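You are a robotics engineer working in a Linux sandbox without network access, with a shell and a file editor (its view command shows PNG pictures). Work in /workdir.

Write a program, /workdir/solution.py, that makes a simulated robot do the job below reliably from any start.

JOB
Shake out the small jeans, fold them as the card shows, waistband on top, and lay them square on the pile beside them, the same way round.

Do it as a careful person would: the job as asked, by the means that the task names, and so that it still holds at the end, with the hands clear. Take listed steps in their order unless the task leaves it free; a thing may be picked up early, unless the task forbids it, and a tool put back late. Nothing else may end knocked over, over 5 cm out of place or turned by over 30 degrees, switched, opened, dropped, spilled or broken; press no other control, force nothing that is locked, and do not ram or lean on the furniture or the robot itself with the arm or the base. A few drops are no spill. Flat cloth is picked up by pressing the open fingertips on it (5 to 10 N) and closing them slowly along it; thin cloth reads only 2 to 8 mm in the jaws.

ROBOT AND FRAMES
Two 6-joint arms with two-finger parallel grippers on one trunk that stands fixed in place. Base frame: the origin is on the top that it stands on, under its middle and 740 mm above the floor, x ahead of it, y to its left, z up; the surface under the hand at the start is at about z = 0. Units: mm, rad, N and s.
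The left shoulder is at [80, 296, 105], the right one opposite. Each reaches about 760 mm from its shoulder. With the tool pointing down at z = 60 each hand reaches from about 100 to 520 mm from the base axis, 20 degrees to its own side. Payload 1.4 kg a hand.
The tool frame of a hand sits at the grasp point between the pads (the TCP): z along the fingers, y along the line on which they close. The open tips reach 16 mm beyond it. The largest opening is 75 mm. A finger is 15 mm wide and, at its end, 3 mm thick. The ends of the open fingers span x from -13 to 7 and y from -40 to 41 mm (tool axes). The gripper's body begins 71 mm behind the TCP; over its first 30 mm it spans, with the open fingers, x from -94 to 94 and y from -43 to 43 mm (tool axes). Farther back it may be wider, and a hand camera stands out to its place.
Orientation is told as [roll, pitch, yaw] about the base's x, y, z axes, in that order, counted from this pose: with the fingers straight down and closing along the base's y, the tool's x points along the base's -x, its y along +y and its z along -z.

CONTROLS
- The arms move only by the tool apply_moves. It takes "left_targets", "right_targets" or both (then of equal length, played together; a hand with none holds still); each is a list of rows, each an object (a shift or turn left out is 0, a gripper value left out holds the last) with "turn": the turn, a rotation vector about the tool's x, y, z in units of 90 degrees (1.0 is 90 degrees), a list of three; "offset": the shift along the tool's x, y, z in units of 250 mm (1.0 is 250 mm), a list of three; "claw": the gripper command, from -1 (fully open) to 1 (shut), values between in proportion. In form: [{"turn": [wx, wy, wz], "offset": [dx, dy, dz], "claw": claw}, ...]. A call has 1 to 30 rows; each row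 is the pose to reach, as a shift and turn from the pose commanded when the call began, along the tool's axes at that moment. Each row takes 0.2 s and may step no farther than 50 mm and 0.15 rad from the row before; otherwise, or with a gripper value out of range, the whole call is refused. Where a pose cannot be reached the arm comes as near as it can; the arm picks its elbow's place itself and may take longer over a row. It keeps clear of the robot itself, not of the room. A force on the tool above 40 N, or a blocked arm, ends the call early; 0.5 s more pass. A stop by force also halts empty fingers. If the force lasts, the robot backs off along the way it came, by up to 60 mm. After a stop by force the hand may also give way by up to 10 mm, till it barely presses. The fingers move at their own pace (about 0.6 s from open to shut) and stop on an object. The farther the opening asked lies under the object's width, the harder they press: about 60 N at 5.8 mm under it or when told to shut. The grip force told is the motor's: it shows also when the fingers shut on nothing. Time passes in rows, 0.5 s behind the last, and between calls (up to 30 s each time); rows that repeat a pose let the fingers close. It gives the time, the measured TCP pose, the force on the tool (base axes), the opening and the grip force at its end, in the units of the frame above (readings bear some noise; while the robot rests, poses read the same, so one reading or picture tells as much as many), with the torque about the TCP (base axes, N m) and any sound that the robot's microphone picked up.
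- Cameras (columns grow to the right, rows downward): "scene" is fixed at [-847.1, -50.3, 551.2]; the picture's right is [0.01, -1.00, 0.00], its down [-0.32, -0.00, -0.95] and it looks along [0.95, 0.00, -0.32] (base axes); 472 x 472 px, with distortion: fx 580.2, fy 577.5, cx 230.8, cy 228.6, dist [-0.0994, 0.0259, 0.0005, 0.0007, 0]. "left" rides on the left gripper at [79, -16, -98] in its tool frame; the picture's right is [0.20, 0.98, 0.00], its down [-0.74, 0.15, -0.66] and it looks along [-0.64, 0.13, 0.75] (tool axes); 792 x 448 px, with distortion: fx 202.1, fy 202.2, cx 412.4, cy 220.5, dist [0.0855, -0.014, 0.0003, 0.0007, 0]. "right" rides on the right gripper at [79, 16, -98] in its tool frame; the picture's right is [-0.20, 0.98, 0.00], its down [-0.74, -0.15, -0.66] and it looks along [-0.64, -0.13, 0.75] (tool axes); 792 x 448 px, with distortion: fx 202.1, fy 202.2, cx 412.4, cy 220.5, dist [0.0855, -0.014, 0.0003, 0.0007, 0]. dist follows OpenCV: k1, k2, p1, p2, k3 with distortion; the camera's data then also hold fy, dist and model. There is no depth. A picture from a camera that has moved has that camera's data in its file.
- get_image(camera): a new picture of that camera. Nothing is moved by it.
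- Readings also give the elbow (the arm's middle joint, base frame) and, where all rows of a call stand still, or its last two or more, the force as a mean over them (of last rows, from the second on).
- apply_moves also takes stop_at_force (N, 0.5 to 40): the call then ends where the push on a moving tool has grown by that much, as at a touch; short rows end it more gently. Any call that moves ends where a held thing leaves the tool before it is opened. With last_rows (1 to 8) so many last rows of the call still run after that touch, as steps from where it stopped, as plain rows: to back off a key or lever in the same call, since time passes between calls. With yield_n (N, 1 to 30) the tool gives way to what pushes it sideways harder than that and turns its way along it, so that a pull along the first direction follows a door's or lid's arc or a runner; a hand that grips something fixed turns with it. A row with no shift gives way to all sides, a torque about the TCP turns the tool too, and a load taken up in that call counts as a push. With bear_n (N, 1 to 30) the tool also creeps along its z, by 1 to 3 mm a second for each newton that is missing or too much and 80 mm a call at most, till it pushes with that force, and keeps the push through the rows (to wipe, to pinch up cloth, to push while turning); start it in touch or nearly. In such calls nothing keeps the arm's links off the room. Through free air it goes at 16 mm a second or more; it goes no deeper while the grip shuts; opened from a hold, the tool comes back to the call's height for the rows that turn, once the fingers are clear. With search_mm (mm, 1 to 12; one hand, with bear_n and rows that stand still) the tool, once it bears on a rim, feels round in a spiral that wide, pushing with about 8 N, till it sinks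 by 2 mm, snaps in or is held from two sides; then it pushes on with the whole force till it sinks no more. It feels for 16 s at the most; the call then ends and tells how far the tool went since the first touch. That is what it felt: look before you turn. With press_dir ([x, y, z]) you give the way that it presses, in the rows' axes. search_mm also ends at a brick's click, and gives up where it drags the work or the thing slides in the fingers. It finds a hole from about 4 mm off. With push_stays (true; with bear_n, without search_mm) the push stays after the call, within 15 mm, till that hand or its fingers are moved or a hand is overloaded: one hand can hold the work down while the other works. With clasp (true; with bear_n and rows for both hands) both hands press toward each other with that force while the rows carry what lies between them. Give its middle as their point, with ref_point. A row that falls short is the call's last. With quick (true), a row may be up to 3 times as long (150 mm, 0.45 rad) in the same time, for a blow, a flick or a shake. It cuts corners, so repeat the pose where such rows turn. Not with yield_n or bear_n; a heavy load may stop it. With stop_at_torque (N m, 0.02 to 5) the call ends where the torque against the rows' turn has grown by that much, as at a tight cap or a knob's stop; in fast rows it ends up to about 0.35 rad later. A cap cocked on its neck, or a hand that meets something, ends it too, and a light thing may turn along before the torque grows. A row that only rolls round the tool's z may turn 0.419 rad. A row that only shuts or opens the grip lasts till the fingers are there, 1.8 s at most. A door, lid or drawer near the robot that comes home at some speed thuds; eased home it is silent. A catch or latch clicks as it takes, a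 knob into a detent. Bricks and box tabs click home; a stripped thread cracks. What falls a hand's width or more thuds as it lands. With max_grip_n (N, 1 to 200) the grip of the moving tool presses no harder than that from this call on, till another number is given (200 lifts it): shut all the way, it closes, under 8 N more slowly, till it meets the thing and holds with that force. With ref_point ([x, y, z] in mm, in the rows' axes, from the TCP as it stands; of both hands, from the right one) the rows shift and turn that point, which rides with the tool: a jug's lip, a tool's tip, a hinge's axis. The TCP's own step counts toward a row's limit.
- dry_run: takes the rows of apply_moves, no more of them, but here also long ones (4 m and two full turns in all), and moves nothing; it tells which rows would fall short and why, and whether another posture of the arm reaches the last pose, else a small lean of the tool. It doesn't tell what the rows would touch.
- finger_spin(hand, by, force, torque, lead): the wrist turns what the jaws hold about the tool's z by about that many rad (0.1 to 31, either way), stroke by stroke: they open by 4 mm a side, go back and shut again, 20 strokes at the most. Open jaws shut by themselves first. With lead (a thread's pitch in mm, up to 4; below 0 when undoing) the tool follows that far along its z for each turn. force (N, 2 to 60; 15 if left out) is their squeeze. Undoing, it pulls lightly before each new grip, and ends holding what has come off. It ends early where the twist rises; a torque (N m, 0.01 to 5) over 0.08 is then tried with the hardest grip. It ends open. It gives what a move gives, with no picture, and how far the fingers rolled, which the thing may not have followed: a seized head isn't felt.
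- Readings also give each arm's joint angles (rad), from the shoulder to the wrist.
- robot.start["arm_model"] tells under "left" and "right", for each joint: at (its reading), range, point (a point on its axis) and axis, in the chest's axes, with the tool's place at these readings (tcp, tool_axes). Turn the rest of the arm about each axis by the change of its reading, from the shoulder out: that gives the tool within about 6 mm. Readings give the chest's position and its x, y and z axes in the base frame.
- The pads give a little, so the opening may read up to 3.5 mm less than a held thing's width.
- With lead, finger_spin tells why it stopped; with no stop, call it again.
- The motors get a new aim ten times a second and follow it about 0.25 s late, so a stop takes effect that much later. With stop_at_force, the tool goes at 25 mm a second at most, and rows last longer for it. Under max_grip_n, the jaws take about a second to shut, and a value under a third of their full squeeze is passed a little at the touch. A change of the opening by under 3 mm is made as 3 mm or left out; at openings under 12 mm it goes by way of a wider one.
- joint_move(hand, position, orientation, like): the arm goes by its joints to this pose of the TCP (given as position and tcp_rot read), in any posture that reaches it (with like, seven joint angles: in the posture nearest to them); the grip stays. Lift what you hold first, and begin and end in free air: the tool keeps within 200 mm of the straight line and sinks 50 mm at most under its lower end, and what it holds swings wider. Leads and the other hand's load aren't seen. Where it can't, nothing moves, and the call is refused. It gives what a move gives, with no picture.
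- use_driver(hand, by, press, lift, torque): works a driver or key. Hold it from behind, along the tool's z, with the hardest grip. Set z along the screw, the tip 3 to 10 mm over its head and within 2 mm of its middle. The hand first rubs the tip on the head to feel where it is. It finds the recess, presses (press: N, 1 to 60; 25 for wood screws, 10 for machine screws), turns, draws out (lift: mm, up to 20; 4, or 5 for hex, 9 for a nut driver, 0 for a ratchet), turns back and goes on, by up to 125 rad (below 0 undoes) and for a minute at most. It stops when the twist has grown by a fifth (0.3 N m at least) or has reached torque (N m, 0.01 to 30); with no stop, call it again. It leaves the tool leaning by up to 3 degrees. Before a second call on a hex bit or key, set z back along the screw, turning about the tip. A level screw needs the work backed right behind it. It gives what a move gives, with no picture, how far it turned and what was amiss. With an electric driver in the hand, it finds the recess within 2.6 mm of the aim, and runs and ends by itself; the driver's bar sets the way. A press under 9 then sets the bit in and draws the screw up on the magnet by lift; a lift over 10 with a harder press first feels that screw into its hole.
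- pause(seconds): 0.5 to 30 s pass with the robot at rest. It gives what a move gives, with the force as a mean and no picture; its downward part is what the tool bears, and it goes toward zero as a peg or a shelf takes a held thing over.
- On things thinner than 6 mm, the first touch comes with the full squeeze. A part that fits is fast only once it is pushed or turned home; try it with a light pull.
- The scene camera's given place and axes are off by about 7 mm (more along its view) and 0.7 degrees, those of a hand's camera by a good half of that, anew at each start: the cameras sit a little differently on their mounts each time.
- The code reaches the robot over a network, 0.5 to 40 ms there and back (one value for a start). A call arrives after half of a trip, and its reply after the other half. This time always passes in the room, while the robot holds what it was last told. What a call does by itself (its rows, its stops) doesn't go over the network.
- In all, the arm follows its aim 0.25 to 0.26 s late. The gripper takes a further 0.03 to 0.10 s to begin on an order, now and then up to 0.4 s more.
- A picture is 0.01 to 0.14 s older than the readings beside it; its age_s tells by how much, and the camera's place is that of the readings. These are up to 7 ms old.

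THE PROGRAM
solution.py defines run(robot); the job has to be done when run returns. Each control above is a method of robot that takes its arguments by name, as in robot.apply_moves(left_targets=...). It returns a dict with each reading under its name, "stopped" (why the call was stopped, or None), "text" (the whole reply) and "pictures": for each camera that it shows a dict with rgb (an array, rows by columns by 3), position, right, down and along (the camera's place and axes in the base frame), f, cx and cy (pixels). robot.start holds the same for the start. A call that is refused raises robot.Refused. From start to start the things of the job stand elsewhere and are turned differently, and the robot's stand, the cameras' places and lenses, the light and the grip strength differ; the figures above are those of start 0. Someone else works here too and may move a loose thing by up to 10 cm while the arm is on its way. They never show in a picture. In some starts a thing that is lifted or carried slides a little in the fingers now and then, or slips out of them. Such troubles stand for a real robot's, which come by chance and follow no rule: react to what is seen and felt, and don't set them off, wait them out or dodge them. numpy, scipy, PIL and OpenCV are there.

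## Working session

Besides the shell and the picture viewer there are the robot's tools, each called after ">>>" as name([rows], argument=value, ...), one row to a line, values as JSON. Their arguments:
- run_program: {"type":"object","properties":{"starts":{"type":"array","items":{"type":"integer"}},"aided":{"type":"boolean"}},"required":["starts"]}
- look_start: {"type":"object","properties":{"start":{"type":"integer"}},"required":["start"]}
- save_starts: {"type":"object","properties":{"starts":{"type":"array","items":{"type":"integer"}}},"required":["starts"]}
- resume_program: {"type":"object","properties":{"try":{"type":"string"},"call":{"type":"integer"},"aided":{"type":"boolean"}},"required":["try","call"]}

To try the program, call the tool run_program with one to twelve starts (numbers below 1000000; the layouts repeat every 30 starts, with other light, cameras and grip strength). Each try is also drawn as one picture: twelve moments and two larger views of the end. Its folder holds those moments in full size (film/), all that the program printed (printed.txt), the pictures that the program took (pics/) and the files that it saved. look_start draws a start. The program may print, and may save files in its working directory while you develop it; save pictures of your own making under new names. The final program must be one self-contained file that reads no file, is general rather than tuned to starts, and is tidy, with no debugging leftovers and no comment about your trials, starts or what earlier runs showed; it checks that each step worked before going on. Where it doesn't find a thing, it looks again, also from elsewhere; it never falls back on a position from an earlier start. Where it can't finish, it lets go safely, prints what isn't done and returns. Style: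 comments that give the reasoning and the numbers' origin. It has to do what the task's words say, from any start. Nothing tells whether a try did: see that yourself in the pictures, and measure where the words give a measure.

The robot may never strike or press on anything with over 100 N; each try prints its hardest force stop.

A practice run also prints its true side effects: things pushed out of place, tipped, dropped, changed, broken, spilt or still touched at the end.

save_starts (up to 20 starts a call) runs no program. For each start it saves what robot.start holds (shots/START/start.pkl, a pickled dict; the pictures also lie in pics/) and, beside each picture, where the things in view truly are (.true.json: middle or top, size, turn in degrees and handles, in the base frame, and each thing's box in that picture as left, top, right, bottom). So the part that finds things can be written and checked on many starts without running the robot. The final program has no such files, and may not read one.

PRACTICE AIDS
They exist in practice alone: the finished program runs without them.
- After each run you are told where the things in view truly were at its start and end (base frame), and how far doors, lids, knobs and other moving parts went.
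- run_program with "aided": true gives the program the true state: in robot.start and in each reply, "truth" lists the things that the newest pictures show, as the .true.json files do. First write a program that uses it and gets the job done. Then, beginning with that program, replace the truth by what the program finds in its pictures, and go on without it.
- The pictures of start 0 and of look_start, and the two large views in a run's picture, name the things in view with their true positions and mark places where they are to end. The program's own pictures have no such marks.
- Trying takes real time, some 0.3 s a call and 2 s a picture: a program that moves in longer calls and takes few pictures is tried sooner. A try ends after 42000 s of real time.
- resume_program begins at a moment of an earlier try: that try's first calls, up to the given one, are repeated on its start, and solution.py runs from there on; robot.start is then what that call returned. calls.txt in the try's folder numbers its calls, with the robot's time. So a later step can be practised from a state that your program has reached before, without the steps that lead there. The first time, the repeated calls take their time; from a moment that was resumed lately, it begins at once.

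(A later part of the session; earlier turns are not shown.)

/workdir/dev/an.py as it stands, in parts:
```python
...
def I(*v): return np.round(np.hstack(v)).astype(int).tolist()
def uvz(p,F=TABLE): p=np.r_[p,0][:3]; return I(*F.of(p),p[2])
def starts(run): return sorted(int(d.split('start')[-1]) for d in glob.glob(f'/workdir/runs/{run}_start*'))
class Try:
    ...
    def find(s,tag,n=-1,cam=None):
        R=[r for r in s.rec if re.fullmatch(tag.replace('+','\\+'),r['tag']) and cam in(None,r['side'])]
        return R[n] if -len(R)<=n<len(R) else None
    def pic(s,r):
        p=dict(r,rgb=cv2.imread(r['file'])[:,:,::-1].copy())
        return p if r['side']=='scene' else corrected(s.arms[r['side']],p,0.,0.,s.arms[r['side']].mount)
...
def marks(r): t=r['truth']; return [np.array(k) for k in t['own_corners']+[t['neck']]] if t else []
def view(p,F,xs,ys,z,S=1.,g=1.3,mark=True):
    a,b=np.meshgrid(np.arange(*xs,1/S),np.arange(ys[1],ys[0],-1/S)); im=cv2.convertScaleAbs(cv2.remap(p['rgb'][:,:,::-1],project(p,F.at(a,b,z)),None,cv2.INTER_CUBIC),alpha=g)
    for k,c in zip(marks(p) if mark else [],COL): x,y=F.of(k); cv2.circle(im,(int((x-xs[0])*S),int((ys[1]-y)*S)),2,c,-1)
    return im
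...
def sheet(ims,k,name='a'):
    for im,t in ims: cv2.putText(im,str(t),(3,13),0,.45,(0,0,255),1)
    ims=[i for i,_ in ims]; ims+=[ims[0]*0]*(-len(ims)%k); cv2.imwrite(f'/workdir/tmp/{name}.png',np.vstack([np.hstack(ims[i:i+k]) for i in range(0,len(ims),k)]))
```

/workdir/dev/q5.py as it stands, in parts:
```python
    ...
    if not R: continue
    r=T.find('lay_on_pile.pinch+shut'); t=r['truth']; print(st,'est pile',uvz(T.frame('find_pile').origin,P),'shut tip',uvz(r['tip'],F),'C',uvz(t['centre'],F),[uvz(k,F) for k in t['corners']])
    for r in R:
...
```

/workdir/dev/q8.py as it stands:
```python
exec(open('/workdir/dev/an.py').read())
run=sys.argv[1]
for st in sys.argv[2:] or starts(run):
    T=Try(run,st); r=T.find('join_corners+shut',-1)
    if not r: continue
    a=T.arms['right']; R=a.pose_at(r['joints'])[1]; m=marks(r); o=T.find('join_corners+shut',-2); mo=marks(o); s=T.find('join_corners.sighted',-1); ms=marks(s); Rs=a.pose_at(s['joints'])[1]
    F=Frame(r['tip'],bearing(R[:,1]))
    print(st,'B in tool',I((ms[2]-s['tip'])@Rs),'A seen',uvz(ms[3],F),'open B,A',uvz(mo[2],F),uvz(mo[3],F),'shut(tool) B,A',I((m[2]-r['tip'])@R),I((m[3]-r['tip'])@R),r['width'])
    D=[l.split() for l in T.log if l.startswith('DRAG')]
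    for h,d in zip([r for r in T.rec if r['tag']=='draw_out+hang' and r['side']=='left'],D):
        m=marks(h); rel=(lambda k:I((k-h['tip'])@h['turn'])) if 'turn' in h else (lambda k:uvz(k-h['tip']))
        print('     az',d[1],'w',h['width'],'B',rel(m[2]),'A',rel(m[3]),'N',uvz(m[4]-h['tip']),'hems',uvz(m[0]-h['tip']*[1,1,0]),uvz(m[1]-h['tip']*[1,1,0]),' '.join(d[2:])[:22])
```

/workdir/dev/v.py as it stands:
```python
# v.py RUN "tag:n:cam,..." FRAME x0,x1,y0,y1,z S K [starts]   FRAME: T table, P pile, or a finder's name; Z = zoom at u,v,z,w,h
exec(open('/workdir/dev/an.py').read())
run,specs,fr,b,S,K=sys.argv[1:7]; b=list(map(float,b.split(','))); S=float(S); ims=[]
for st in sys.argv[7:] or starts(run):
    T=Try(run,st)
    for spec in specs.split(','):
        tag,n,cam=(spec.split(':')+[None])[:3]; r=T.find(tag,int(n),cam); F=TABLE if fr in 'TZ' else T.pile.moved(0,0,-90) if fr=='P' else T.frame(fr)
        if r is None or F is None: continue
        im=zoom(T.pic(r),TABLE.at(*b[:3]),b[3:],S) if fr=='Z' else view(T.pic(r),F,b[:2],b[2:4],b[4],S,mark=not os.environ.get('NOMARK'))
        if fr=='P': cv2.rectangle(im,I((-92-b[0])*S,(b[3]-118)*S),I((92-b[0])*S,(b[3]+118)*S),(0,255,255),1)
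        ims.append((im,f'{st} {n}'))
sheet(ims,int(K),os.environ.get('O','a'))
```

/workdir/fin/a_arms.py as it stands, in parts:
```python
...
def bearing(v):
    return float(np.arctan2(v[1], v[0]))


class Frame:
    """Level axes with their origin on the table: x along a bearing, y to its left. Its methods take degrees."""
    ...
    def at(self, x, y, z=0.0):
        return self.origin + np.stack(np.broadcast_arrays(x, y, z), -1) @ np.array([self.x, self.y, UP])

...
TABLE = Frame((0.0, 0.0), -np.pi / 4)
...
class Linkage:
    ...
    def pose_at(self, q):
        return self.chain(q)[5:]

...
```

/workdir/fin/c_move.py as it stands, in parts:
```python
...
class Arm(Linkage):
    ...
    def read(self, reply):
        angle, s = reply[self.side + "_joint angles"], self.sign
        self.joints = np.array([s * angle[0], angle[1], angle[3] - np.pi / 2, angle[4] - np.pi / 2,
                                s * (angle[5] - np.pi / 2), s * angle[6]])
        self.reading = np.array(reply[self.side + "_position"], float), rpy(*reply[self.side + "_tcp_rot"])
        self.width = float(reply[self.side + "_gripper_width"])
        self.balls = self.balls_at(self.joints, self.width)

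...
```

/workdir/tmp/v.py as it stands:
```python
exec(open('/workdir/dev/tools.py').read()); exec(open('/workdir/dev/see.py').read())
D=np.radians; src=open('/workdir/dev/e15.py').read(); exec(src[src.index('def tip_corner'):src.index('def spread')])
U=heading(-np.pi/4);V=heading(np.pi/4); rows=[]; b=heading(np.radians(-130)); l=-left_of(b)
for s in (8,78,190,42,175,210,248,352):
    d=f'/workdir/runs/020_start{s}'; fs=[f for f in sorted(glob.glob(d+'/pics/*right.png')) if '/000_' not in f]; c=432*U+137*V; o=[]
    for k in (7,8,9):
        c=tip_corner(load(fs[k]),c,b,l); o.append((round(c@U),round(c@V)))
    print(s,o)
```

```bash
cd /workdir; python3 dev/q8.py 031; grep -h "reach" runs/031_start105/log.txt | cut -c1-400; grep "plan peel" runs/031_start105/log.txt
```

```text
27 B in tool [-6, -1, 3] A seen [-2, -8, 4] open B,A [-17, -5, 4] [3, -14, 3] shut(tool) B,A [-4, -2, 4] [-10, 3, 3] 8.2
     az 90/110 w 4.3 B [15, -14, 7] A [7, -11, 6] N [27, 15, -88] hems [-90, 0, 34] [-78, -70, 16] F[96, 76]@-8 117.38411
     az 60/140 w 4.3 B [12, -10, 13] A [4, -8, 9] N [30, 45, -78] hems [-129, -75, 31] [-50, -85, 15] F[99, 43]@-6 155.48258
     az 90/140 w 4.3 B [8, -17, 12] A [-3, -14, 9] N [12, 53, -76] hems [-119, -91, 44] [-40, -91, 21] F[111, 37]@-9 153.4035
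     az 60/110 w 4.3 B [24, -2, 10] A [12, -1, 7] N [49, 31, -68] hems [-112, -2, 4] [-37, -63, 6] F[112, 27]@-7 150.8385
32 B in tool [-11, 0, -11] A seen [-6, -18, 15] open B,A [-4, -12, 21] [6, -25, 5] shut(tool) B,A [-12, 1, -19] [-20, 0, -2] 7.4
     az 90/110 w 6.7 B [-5, -5, -11] A [-15, -3, 7] N [38, 40, -57] hems [-84, -10, 50] [-69, -50, 25] F[148, 80]@13 151.7184
     az 60/140 w 6.4 B [-8, -3, -11] A [-18, 1, 7] N [32, 59, -55] hems [-97, -15, 52] [-52, -66, 28] F[119, 69]@-4 139.8497
     az 90/140 w 5.1 B [-10, -5, -11] A [-21, -3, 8] N [2, 66, -54] hems [-109, -62, 66] [-46, -95, 39] F[135, 57]@-4 141.8628
83 B in tool [-11, 0, 0] A seen [-7, -6, 10] open B,A [-15, -10, 6] [0, -21, 9] shut(tool) B,A [-10, -1, 0] [-21, -1, -11] 7.0
     az 60/140 w 6.4 B [-6, -9, 15] A [-16, -6, 5] N [43, 25, -73] hems [47, 58, 63] [-45, -72, 23] F[116, 54]@-8 158.7365
     az 90/140 w 6.4 B [-10, -11, 16] A [-23, -10, 6] N [33, 38, -73] hems [31, 55, 59] [-70, -92, 29] F[112, 41]@-19 215.267
     az 60/110 w 6.2 B [3, -5, 15] A [-10, -3, 5] N [55, 20, -61] hems [79, 61, 43] [-73, -47, 2] F[147, 12]@4 166.28105
     az 90/110 w 5.9 B [-2, -11, 17] A [-15, -9, 6] N [44, 13, -70] hems [79, 48, 49] [-108, -28, 11] None inf
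     az 60/140 w 5.7 B [-4, -10, 18] A [-19, -9, 8] N [46, 36, -69] hems [50, 61, 65] [-75, -17, 31] F[100, 53]@-16 191.747
134 B in tool [-8, 0, -6] A seen [-5, -9, 10] open B,A [-4, -10, 17] [5, -15, 4] shut(tool) B,A [-12, -2, -14] [-8, 3, 5] 6.3
     az 90/140 w 5.9 B [-10, -11, -4] A [-9, -8, 11] N [16, 44, -74] hems [-101, -74, 47] [-14, -90, 30] F[94, 92]@-13 139.0869
     az 60/110 w 5.9 B [1, -3, -5] A [2, 0, 10] N [36, 42, -64] hems [-82, -15, 28] [-62, -71, 18] F[90, 83]@-7 125.21282
     az 90/110 w 5.9 B [-2, -9, -5] A [-2, -6, 10] N [29, 41, -61] hems [-87, -22, 27] [-78, -75, 16] F[118, 46]@0 128.04520
153 B in tool [-11, 0, -8] A seen [-4, -6, 7] open B,A [-9, -12, 14] [8, -13, 4] shut(tool) B,A [-12, -3, -7] [-7, 3, 2] 7.6
     az 90/140 w 5.4 B [-9, -10, 0] A [-5, -7, 4] N [19, 48, -71] hems [-51, -21, 48] [-54, -84, 42] F[116, 48]@-8 127.3904
     az 60/110 w 5.2 B [-1, -2, -2] A [4, 0, 2] N [29, 62, -65] hems [-89, -8, 21] [-67, -86, 24] F[90, 55]@-11 140.3211
     az 90/110 w 5.4 B [-2, -10, 0] A [2, -8, 4] N [20, 61, -65] hems [-92, -22, 5] [-49, -90, 6] F[108, 53]@-13 194.291
     az 60/140 w 5.2 B [-5, -8, 2] A [0, -5, 5] N [0, 75, -64] hems [-65, 6, 30] [2, -104, 32] F[66, 90]@-17 180.5080
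     az 90/140 w 5.2 B [-9, -10, 2] A [-5, -8, 5] N [-19, 67, -67] hems [-69, 31, 52] [-34, -94, 42] F[92, 63]@-9 174.21343
200 B in tool [-8, 0, 0] A seen [-5, -15, 7] open B,A [-9, -8, 7] [-4, -17, 2] shut(tool) B,A [-7, -1, -5] [-11, 1, 0] 5.3
     az 60/110 w 5.3 B [4, -4, -1] A [-2, 0, 6] N [49, 23, -77] hems [-67, -18, 25] [-46, -64, 16] F[94, 77]@-2 128.50420
     az 90/110 w 5.3 B [3, -8, 0] A [-5, -4, 5] N [30, 37, -73] hems [-99, -49, 36] [-51, -104, 24] F[107, 63]@-3 122.8333
     az 60/140 w 5.0 B [4, -5, 3] A [-5, -2, 9] N [34, 46, -73] hems [-91, -63, 36] [-43, -90, 20] F[96, 46]@-2 125.34366
210 B in tool [-6, 1, 0] A seen [-6, -11, 9] open B,A [-11, -5, 7] [10, -18, 4] shut(tool) B,A [-5, -3, -3] [-15, -1, -6] 9.0
     az 60/110 w 7.7 B [4, -6, 13] A [-5, -1, 12] N [65, 14, -61] hems [87, 38, 32] [-40, -34, 2] F[99, 80]@10 158.00125
     az 90/110 w 7.4 B [3, -11, 15] A [-10, -8, 14] N [48, 30, -77] hems [77, -28, 37] [-5, 12, 11] F[77, 77]@4 161.284509
     az 60/140 w 3.9 B [2, -11, 18] A [-10, -8, 20] N [31, 64, -74] hems [72, 37, 46] [-22, 15, 23] F[78, 67]@5 164.752589
     az 90/140 w 3.5 B [-1, -11, 20] A [-14, -5, 20] N [29, 57, -75] hems [72, 23, 41] [-51, -7, 13] F[81, 68]@5 163.915607
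     az 60/110 w 3.2 B [7, -5, 19] A [-6, -7, 22] N [61, 45, -67] hems [93, 16, 19] [-18, -17, 1] F[86, 68]@6 174.726580
261 B in tool [-7, 1, 2] A seen [-12, -19, 10] open B,A [-13, -3, 8] [-12, -28, 9] shut(tool) B,A [-4, -1, -5] [-32, -9, -3] 7.8
282 B in tool [-9, 0, 1] A seen [-7, -18, 12] open B,A [-13, -8, 7] [-3, -22, 8] shut(tool) B,A [-8, -1, -4] [-24, 3, -8] 7.3
     az 90/110 w 6.8 B [5, -7, 4] A [-12, -3, -3] N [34, 1, -83] hems [45, 50, 72] [-96, -46, 36] F[131, 84]@5 168.48556
     az 60/140 w 6.7 B [7, -5, 13] A [-12, -3, 8] N [24, 50, -81] hems [63, 40, 38] [-87, -74, 11] F[162, 38]@18 182.6583
     az 90/140 w 6.6 B [6, -14, 15] A [-17, -11, 13] N [16, 45, -84] hems [48, 38, 31] [-61, -91, 6] F[168, 14]@22 177.5979
     az 60/110 w 6.2 B [13, -2, 12] A [-9, 0, 11] N [35, 47, -76] hems [47, 48, 51] [-59, -44, 16] F[118, 60]@8 187.71301
     az 90/110 w 6.1 B [11, -10, 12] A [-14, -9, 9] N [34, 31, -81] hems [36, 37, 57] [-36, 27, 30] F[120, 50]@10 194.0138
305 B in tool [-11, 1, -2] A seen [-3, -12, 4] open B,A [-16, -11, 6] [10, -18, 4] shut(tool) B,A [-10, -3, -2] [-12, 1, -10] 9.0
     az 60/140 w 7.8 B [4, 0, 8] A [1, 3, -3] N [23, 48, -64] hems [-137, -36, 31] [-31, -93, 18] F[96, 108]@-13 169.289
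     az 90/140 w 7.4 B [4, -7, 9] A [1, -5, -4] N [-3, 52, -64] hems [-41, -6, 52] [-9, -98, 33] F[157, 58]@7 126.12443
     az 60/110 w 7.1 B [12, 1, 6] A [5, 7, -9] N [37, 38, -61] hems [-13, 3, 26] [-36, -100, 15] None inf
     az 90/110 w 6.8 B [-66, -185, 38] A [6, -4, -8] N [-2, 59, -79] hems [-27, -9, 12] [63, -48, 12] F[101, 115]@-7 187.470
     az 60/140 w 6.5 B [17, -200, 19] A [5, 4, -1] N [-17, 61, -76] hems [-28, -21, 37] [59, -37, 8] None inf
352 B in tool [-8, 1, -9] A seen [-9, -13, 10] open B,A [-3, -12, 12] [12, -25, 6] shut(tool) B,A [-11, -1, -9] [-20, 1, -6] 8.4
     az 60/140 w 8.0 B [-6, -15, 1] A [-13, -11, 8] N [25, 64, -70] hems [5, 18, 47] [-5, -81, 23] F[90, 77]@-4 161.37927
     az 90/140 w 7.2 B [-12, -15, 2] A [-21, -13, 10] N [1, 67, -74] hems [34, 41, 66] [-43, -101, 34] F[114, 79]@-6 134.9081
     az 60/110 w 6.8 B [0, -10, 2] A [-7, -6, 12] N [50, 52, -62] hems [90, 33, 33] [-62, -78, 10] F[99, 82]@-9 167.92075
     az 90/110 w 6.4 B [-6, -14, 1] A [-15, -12, 13] N [33, 56, -71] hems [61, 21, 48] [-94, -76, 24] F[131, 84]@-9 154.7910
  move peel r 18 t 54.5 cpu 0.0 wall 312 tip [82, -127, 95] err [3, 12, 9] F [1, 1, 1] w 4.8  right hand out of reach, approached as far as the arm can: row 18 (row 18: the arm would meet the robot's body; short by 11.0 mm and 0.035 rad)
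<run_path>.Trouble: the right arm was stopped (a pose was out of reach)
  plan peel.pinch gap [7] tip [0, 0, 0, 0, 0, 0, 0, 1, 1] turn ['3/3/4', '0/0/1', '1/0/1', '1/1/1', '1/1/1', '16/29/33', '9/17/19', '8/11/13', '2/17/17']
```

```bash
cd /workdir; python3 dev/v.py 031 "draw_out+hang:0:left" Z 0,130,330,380,800 0.62 6; O=b python3 dev/v.py 031 "draw_out:0,draw_out:1" T 20,640,-40,300,6 0.56 4
```

```text
(no output)
```

View /workdir/tmp/a.png

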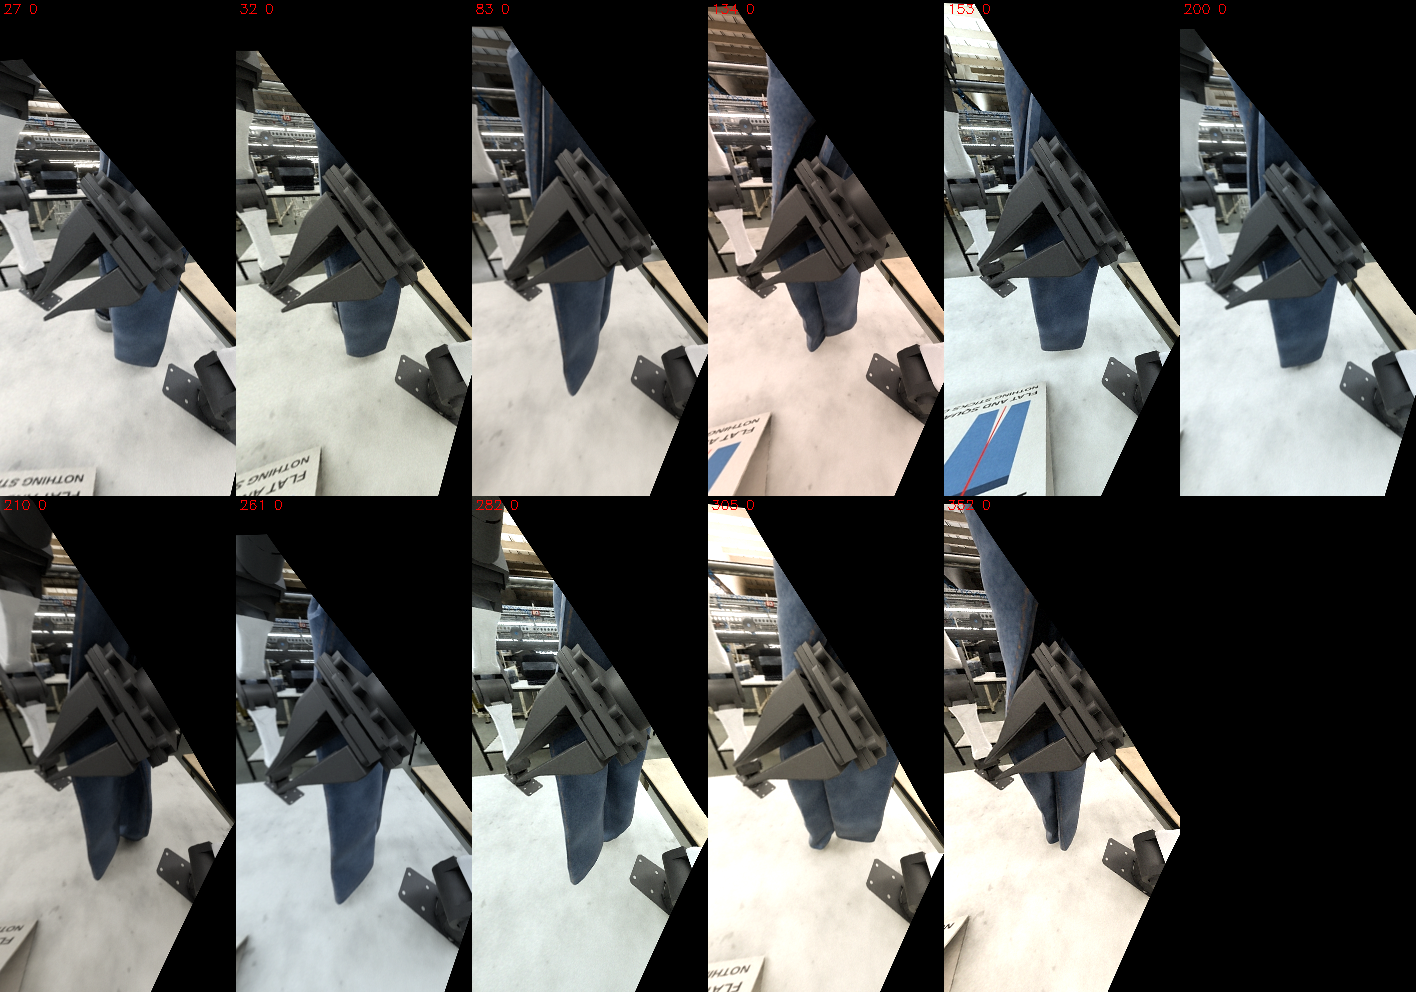

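View /workdir/tmp/b.png

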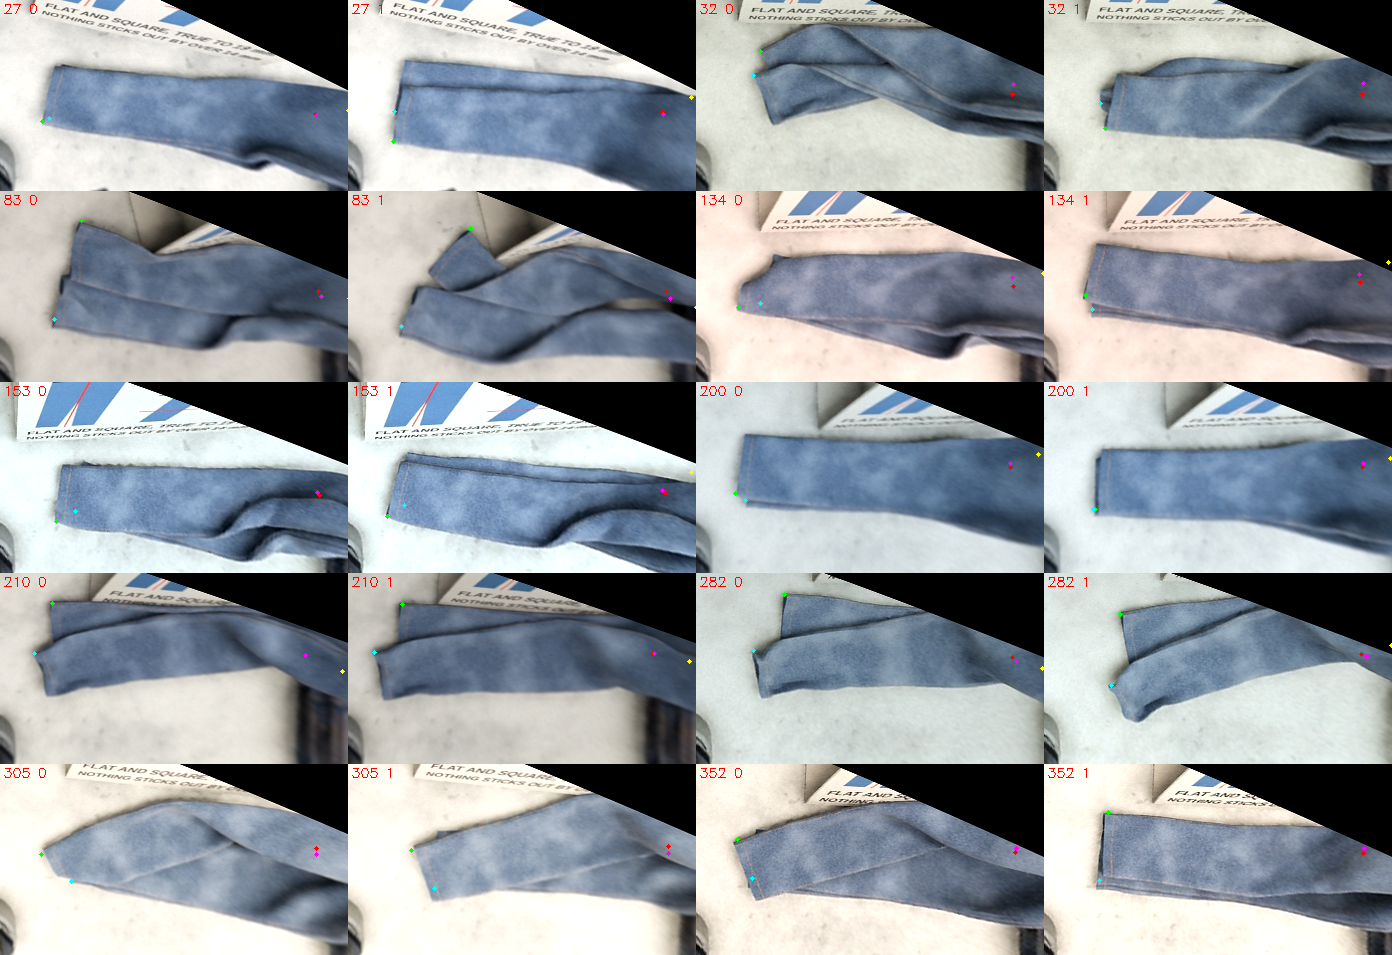

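```bash
cd /workdir; python3 dev/q8.py 030 | cut -c1-150; cat > dev/w6.py <<'E'
exec(open('/workdir/dev/an.py').read())
run=sys.argv[1]; ims=[]
for st in sys.argv[2:] or starts(run):
    T=Try(run,st)
    for tag,n in (('join_corners.sighted',-1),('join_corners+shut',-2),('join_corners+shut',-1)):
        r=T.find(tag,n)
        if r: ims.append((cv2.convertScaleAbs(cv2.resize(cv2.imread(r['file'])[130:270,340:500],None,fx=1.5,fy=1.5,interpolation=cv2.INTER_CUBIC),alpha=1.5),f'{st} {r["width"]}'))
sheet(ims,6,'b')
E
python3 dev/w6.py 031;  python3 dev/v.py 031 "draw_out+hang:0:scene" Z 0,130,350,330,760 0.7 6
```

```text
27 B in tool [-6, -1, 3] A seen [-8, -8, 2] open B,A [-17, -4, 6] [6, -14, 3] shut(tool) B,A [-4, -2, 3] [-8, 1, -3] 8.2
     az 0 w 7.0 B [-16, 6, -9] A [-5, 0, -10] N [48, 49, -41] hems [-86, -45, 1] [6, -87, 1] F[98, 40]@-10 170.0180
     az 15 w 6.6 B [-16, 6, -8] A [-4, 2, -10] N [32, 62, -48] hems [-133, -44, 22] [-23, -56, 4] F[91, 42]@-10 175.0024
     az 0 w 6.6 B [-16, 6, -8] A [-6, 0, -10] N [36, 60, -47] hems [-105, -23, 14] [-9, -65, 2] F[99, 31]@-9 178.41689
     az 15 w 7.0 B [-16, 6, -8] A [-5, 2, -9] N [24, 69, -49] hems [-107, -49, 32] [-4, -74, 14] F[96, 48]@-12 171.8746
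32 B in tool [-10, 0, 2] A seen [-6, -14, 10] open B,A [-9, -11, 7] [10, -21, 6] shut(tool) B,A [-9, -2, -4] [-12, 1, -6] 8.6
     az 0 w 8.3 B [-1, 7, 5] A [5, 3, 4] N [53, 42, -33] hems [-96, -57, 36] [-12, -42, 21] F[103, 56]@1 142.31970
     az 15 w 8.0 B [-3, 7, 3] A [5, 4, 2] N [39, 63, -31] hems [-91, -71, 41] [-15, -61, 27] F[96, 56]@-0 134.22175
83 B in tool [-7, -1, 2] A seen [-1, -8, 13] open B,A [-11, -8, 12] [16, -13, 6] shut(tool) B,A [-8, -3, -4] [-9, 0, -4] 7.0
     az 0 w 6.8 B [-5, 10, 2] A [-1, 6, 1] N [9, 95, -32] hems [11, -89, 12] [6, -40, 10] F[122, 62]@-7 160.5136
     az 15 w 6.6 B [-8, 11, 1] A [0, 8, 1] N [-24, 98, -38] hems [-1, -78, 23] [9, -29, 19] None inf
     az 0 w 6.4 B [-13, 11, -2] A [-4, 8, 0] N [-11, 95, -47] hems [24, -62, 6] [27, -31, 2] None inf
134 B in tool [-8, 0, 1] A seen [2, -7, 13] open B,A [-9, -8, 12] [11, -15, 4] shut(tool) B,A [-8, -2, -3] [-10, 2, -8] 7.9
     az 15 w 4.3 B [-8, 6, 3] A [6, 3, -3] N [-3, 92, -24] hems [-30, -95, 23] [-17, -39, 19] F[135, 9]@14 190.06065
     az 0 w 4.0 B [-11, 6, -1] A [4, 2, -3] N [37, 68, -24] hems [-17, -106, 2] [30, -98, 2] F[139, 58]@3 148.98178
153 B in tool [-9, -1, 2] A seen [-4, -15, 12] open B,A [-14, -9, 6] [-2, -22, 8] shut(tool) B,A [-8, -1, 0] [-22, 1, -6] 6.4
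     az 15 w 4.4 B [-9, 5, 1] A [3, 5, 12] N [45, 55, -40] hems [-72, -104, 19] [24, -47, 6] F[130, 32]@3 156.42199
     az 0 w 4.2 B [-9, 3, 4] A [3, 0, 14] N [52, 44, -39] hems [-96, -71, 43] [-4, -63, 31] F[112, 35]@-0 149.8779
210 B in tool [-8, 1, -1] A seen [-2, -16, 13] open B,A [-11, -5, 9] [-2, -18, 8] shut(tool) B,A [-7, -2, -6] [-16, 1, -12] 6.6
     az 15 w 6.4 B [-5, 11, 5] A [5, 9, 11] N [5, 87, -40] hems [-30, -95, 37] [1, -68, 29] F[102, 89]@-6 116.3993
     az 0 w 6.0 B [-11, 11, 2] A [-1, 9, 11] N [39, 80, -26] hems [-22, -37, 3] [9, -76, 1] F[136, 41]@3 148.87787
261 B in tool [-6, 1, 1] A seen [-1, -9, 6] open B,A [-15, -5, 4] [5, -13, 3] shut(tool) B,A [-3, -2, 3] [-9, 4, 2] 8.2
     az 0 w 4.2 B [-18, 4, -5] A [-11, 1, 2] N [-48, 86, -52] hems [-101, -88, 31] [22, -46, 27] F[72, 31]@-8 179.31985
     az 15 w 4.0 B [-17, 3, -6] A [-9, 2, 1] N [-41, 88, -50] hems [-87, -81, 23] [34, -52, 20] F[90, 35]@-9 168.16021
     az 0 w 3.5 B [-19, 5, -6] A [-10, 2, 2] N [-44, 88, -52] hems [-95, -72, 24] [34, -45, 20] F[86, 30]@-8 172.48177
     az 15 w 3.0 B [-17, -85, -172] A [-9, 3, 2] N [17, -27, -75] hems [-62, -49, 15] [38, 65, 1] F[3, 107]@-18 124.3175
282 B in tool [-11, -1, 0] A seen [-2, -11, 3] open B,A [-16, -10, 5] [2, -15, 3] shut(tool) B,A [-9, -2, 1] [-12, 2, 2] 7.4
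     az 0 w 7.6 B [-12, -110, -155] A [-7, -2, -8] N [17, -39, -73] hems [-69, -58, 3] [86, -30, 3] F[113, 55]@-6 188.8629
     az 15 w 6.5 B [-16, 130, -180] A [-5, 0, -3] N [-21, 75, -98] hems [-7, -94, 19] [58, -3, 6] None inf
     az 0 w 6.6 B [-31, 128, -179] A [-8, -1, -3] N [-26, 76, -98] hems [5, -96, 20] [-80, 34, 7] F[4, 58]@-1 116.761576
305 B in tool [-12, 0, -2] A seen [-2, -14, 4] open B,A [-16, -11, 5] [3, -17, 3] shut(tool) B,A [-10, -4, -2] [-12, 0, -4] 7.8
     az 0 w 6.2 B [-17, -5, 5] A [-14, -9, 10] N [-77, 58, -44] hems [-100, -70, 31] [18, -76, 25] F[102, 49]@-6 143.3243
     az 15 w 3.7 B [-21, -6, 5] A [-13, -8, 11] N [-82, 52, -43] hems [-89, -98, 32] [25, -86, 24] F[107, 53]@-6 134.5478
352 B in tool [-6, 0, 3] A seen [0, -10, 11] open B,A [-11, -8, 9] [2, -14, 4] shut(tool) B,A [-8, -1, -3] [-11, 3, -4] 8.0
     az 0 w 6.4 B [-11, 12, -2] A [-4, 9, -1] N [-21, 99, -44] hems [-20, -44, 11] [18, -58, 14] F[86, 82]@-9 128.76056
     az 15 w 6.0 B [-13, 13, -3] A [-5, 11, -1] N [-25, 99, -48] hems [-44, -81, 20] [18, -50, 13] F[86, 55]@-5 145.64941
```

View /workdir/tmp/a.png

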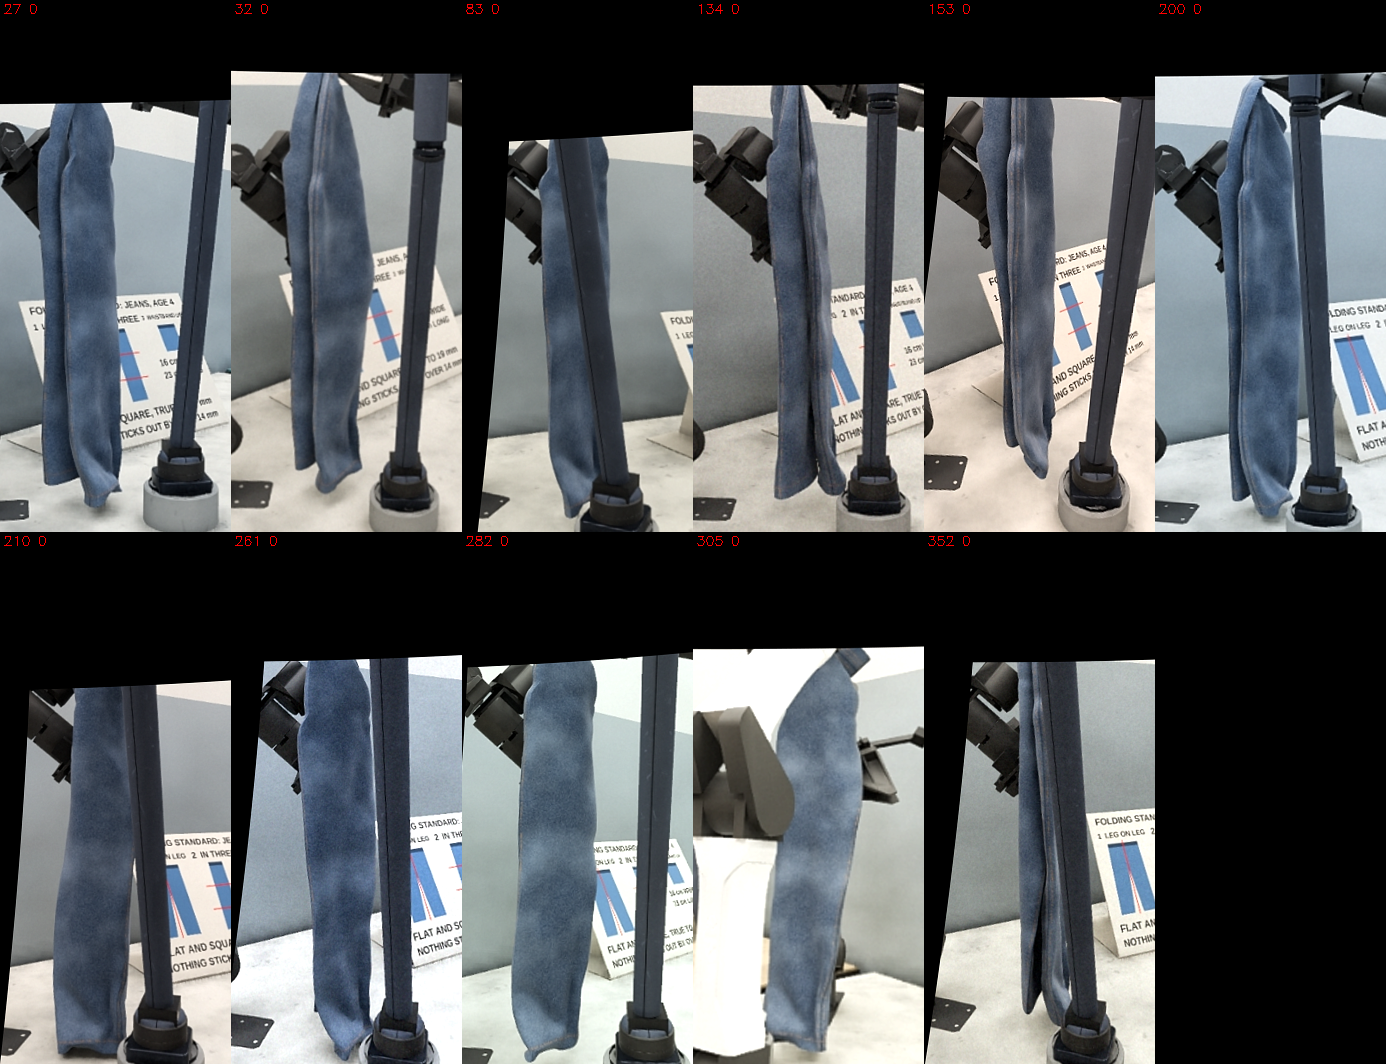

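View /workdir/tmp/b.png

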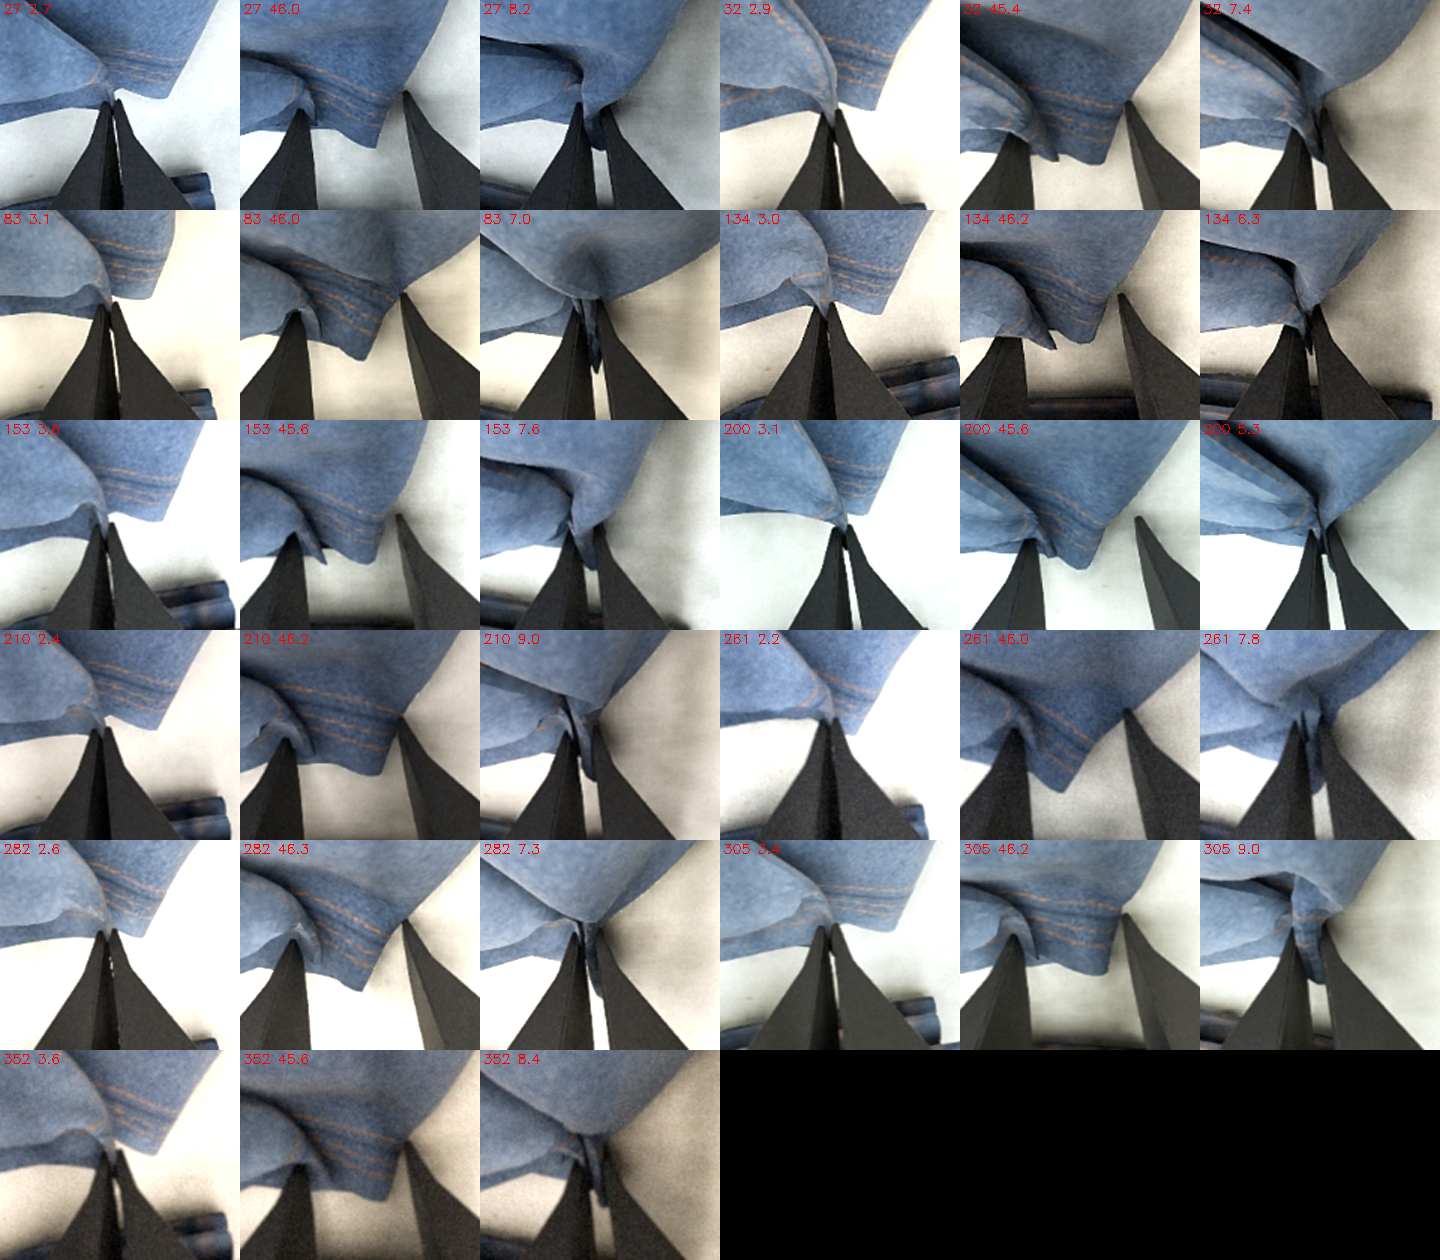

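```bash
cd /workdir; cat > dev/w7.py <<'E'
exec(open('/workdir/dev/an.py').read())
run=sys.argv[1]; ims=[]
for st in sys.argv[2:] or starts(run):
    T=Try(run,st); o=T.find('join_corners+shut',-2)
    if not o: continue
    R=T.arms['right'].pose_at(o['joints'])[1]; F=Frame(o['tip']-R[:,1]*o['width']/2,bearing(R[:,1])); m=marks(o)
    print(st,'spreads',len([r for r in T.rec if r['tag']=='spread']),'az',I(np.degrees(F.angle-TABLE.angle)),'band',I(np.degrees(bearing(m[3]-m[4])-F.angle)),'pin',uvz(F.origin),'z',I(o['tip'][2]),'A',[uvz(marks(T.find(t,n))[3],F) for t,n in (('spread',-1),('join_corners.sighted',-2),('join_corners.sighted',-1),('join_corners+shut',-2))],'seen',[uvz(TABLE.at(*eval(l[14:])),F) for l in T.log if l.startswith('SEE outermost')][-3:],'N',uvz(m[4],F),'shut tip',uvz(T.find('join_corners+shut',-1)['tip'],F))
    for tag,n in (('join_corners.sighted',-1),('join_corners+shut',-2),('join_corners+shut',-1)):
        r=T.find(tag,n); im=view(T.pic(r),F,(-45,70),(-40,70),7,2.); cv2.drawMarker(im,(90,140),(0,255,0),0,9); ims.append((im,f'{st} {r["width"]}'))
sheet(ims,6,'b')
E
python3 dev/w7.py 030;python3 dev/w7.py 031
```

```text
27 spreads 1 az [94] band [-5] pin [513, 71, 0] z [7] A [[-17, 2, 5], [-6, -3, 3], [10, -9, 2], [24, -14, 3]] seen [[-17, -7, 0], [4, -7, 0], [20, -15, 0]] N [-91, -4, 11] shut tip [17, 0, 7]
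32 spreads 1 az [95] band [-10] pin [506, 46, 0] z [4] A [[-5, 10, 9], [-3, 0, 10], [11, -11, 10], [27, -19, 6]] seen [[-14, 3, 0], [7, -6, 0], [21, -12, 0]] N [-85, 0, 14] shut tip [17, 2, 4]
83 spreads 1 az [90] band [9] pin [533, 68, 0] z [3] A [[-32, 10, 12], [-15, 4, 12], [16, -7, 13], [34, -12, 6]] seen [[-39, 3, 0], [1, -3, 0], [23, -15, 0]] N [-82, -30, 9] shut tip [17, 1, 6]
134 spreads 1 az [89] band [-1] pin [532, 55, 0] z [4] A [[-19, 7, 12], [-4, 0, 13], [18, -7, 13], [27, -14, 4]] seen [[-23, -3, 0], [11, -6, 0], [25, -16, 0]] N [-88, -13, 8] shut tip [16, 1, 6]
153 spreads 1 az [100] band [-16] pin [487, 45, 0] z [4] A [[2, -6, 12], [4, -10, 12], [13, -16, 12], [15, -22, 8]] seen [[-8, -17, 0], [14, -17, 0], [22, -14, 0]] N [-92, 8, 21] shut tip [18, 0, 7]
210 spreads 1 az [96] band [-18] pin [453, 40, 0] z [0] A [[2, -6, 12], [4, -12, 13], [15, -18, 13], [16, -20, 8]] seen [[-3, -11, 0], [14, -16, 0], [22, -17, 0]] N [-92, 16, 12] shut tip [18, -2, 3]
261 spreads 1 az [93] band [-9] pin [517, 61, 0] z [3] A [[-11, 6, 11], [-1, 1, 12], [16, -8, 6], [23, -12, 3]] seen [[-15, 1, 0], [11, -2, 0], [21, -14, 0]] N [-91, 5, 10] shut tip [18, 1, 6]
282 spreads 1 az [92] band [-11] pin [522, 57, 0] z [3] A [[-10, 0, 4], [-1, -4, 4], [15, -10, 3], [19, -15, 3]] seen [[-1, 14, 0], [7, -6, 0], [22, -15, 0]] N [-94, 6, 10] shut tip [18, 0, 5]
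305 spreads 1 az [93] band [-10] pin [511, 57, 0] z [0] A [[-8, -2, 9], [0, -6, 10], [16, -14, 4], [21, -17, 3]] seen [[-6, 10, 0], [11, -7, 0], [21, -16, 0]] N [-94, 4, 10] shut tip [18, 0, 2]
352 spreads 1 az [93] band [-11] pin [517, 67, 0] z [5] A [[-21, 4, 13], [-5, -2, 13], [16, -10, 11], [19, -14, 4]] seen [[-25, 1, 0], [7, -6, 0], [22, -16, 0]] N [-94, 8, 12] shut tip [16, 0, 6]
27 spreads 1 az [94] band [-11] pin [512, 58, 0] z [5] A [[-7, 10, 5], [-1, 2, 6], [15, -8, 4], [20, -15, 3]] seen [[-8, 1, 0], [8, -3, 0], [23, -16, 0]] N [-90, 7, 14] shut tip [17, 0, 8]
32 spreads 1 az [102] band [-9] pin [480, 42, 0] z [3] A [[-3, -7, 15], [4, -12, 15], [13, -17, 15], [26, -25, 5]] seen [[-12, -19, 0], [13, -16, 0], [22, -13, 0]] N [-81, -7, 19] shut tip [19, 0, 3]
83 spreads 1 az [98] band [-17] pin [493, 43, 0] z [5] A [[-2, 8, 11], [0, 1, 9], [11, -6, 10], [17, -21, 9]] seen [[-16, 0, 0], [14, -6, 0], [18, -14, 0]] N [-85, 11, 32] shut tip [18, 0, 4]
134 spreads 1 az [88] band [-8] pin [530, 45, 0] z [5] A [[-13, 20, 10], [-8, 4, 10], [13, -10, 10], [24, -15, 4]] seen [[-17, 23, 0], [5, 0, 0], [23, -15, 0]] N [-82, 0, 15] shut tip [18, -1, 8]
153 spreads 1 az [91] band [-7] pin [522, 50, 0] z [5] A [[-11, 11, 8], [-5, 2, 9], [13, -6, 7], [25, -13, 4]] seen [[-13, 3, 0], [7, -2, 0], [19, -14, 0]] N [-87, 0, 14] shut tip [17, 0, 8]
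200 spreads 1 az [96] band [-20] pin [499, 44, 0] z [2] A [[-1, -5, 7], [7, -12, 7], [12, -14, 7], [13, -16, 2]] seen [[-6, -16, 0], [19, -19, 0], [23, -15, 0]] N [-93, 23, 15] shut tip [17, 1, 4]
210 spreads 1 az [94] band [-10] pin [464, 48, 0] z [2] A [[-3, 9, 7], [-2, 0, 9], [12, -11, 9], [28, -19, 4]] seen [[-6, 4, 0], [6, -4, 0], [20, -15, 0]] N [-87, 2, 13] shut tip [18, -1, 5]
261 spreads 1 az [97] band [-22] pin [498, 48, 0] z [4] A [[-3, 12, 10], [1, -4, 9], [7, -20, 10], [7, -29, 9]] seen [[-11, 1, 0], [13, -10, 0], [23, -14, 0]] N [-92, 10, 30] shut tip [19, -1, 4]
282 spreads 1 az [94] band [-16] pin [506, 38, 0] z [3] A [[4, 2, 11], [5, -11, 11], [12, -19, 12], [16, -23, 8]] seen [[0, 8, 0], [15, -14, 0], [22, -15, 0]] N [-88, 6, 26] shut tip [19, -1, 6]
305 spreads 1 az [92] band [-6] pin [520, 60, 0] z [1] A [[-10, 5, 4], [-3, -2, 4], [16, -12, 4], [29, -18, 4]] seen [[-4, 18, 0], [4, -2, 0], [21, -15, 0]] N [-90, -5, 5] shut tip [19, 0, 2]
352 spreads 1 az [93] band [-11] pin [515, 53, 0] z [5] A [[-7, 12, 9], [-5, 1, 9], [6, -12, 10], [27, -24, 6]] seen [[-9, 18, 0], [4, -5, 0], [15, -11, 0]] N [-85, -2, 18] shut tip [15, 1, 6]
```

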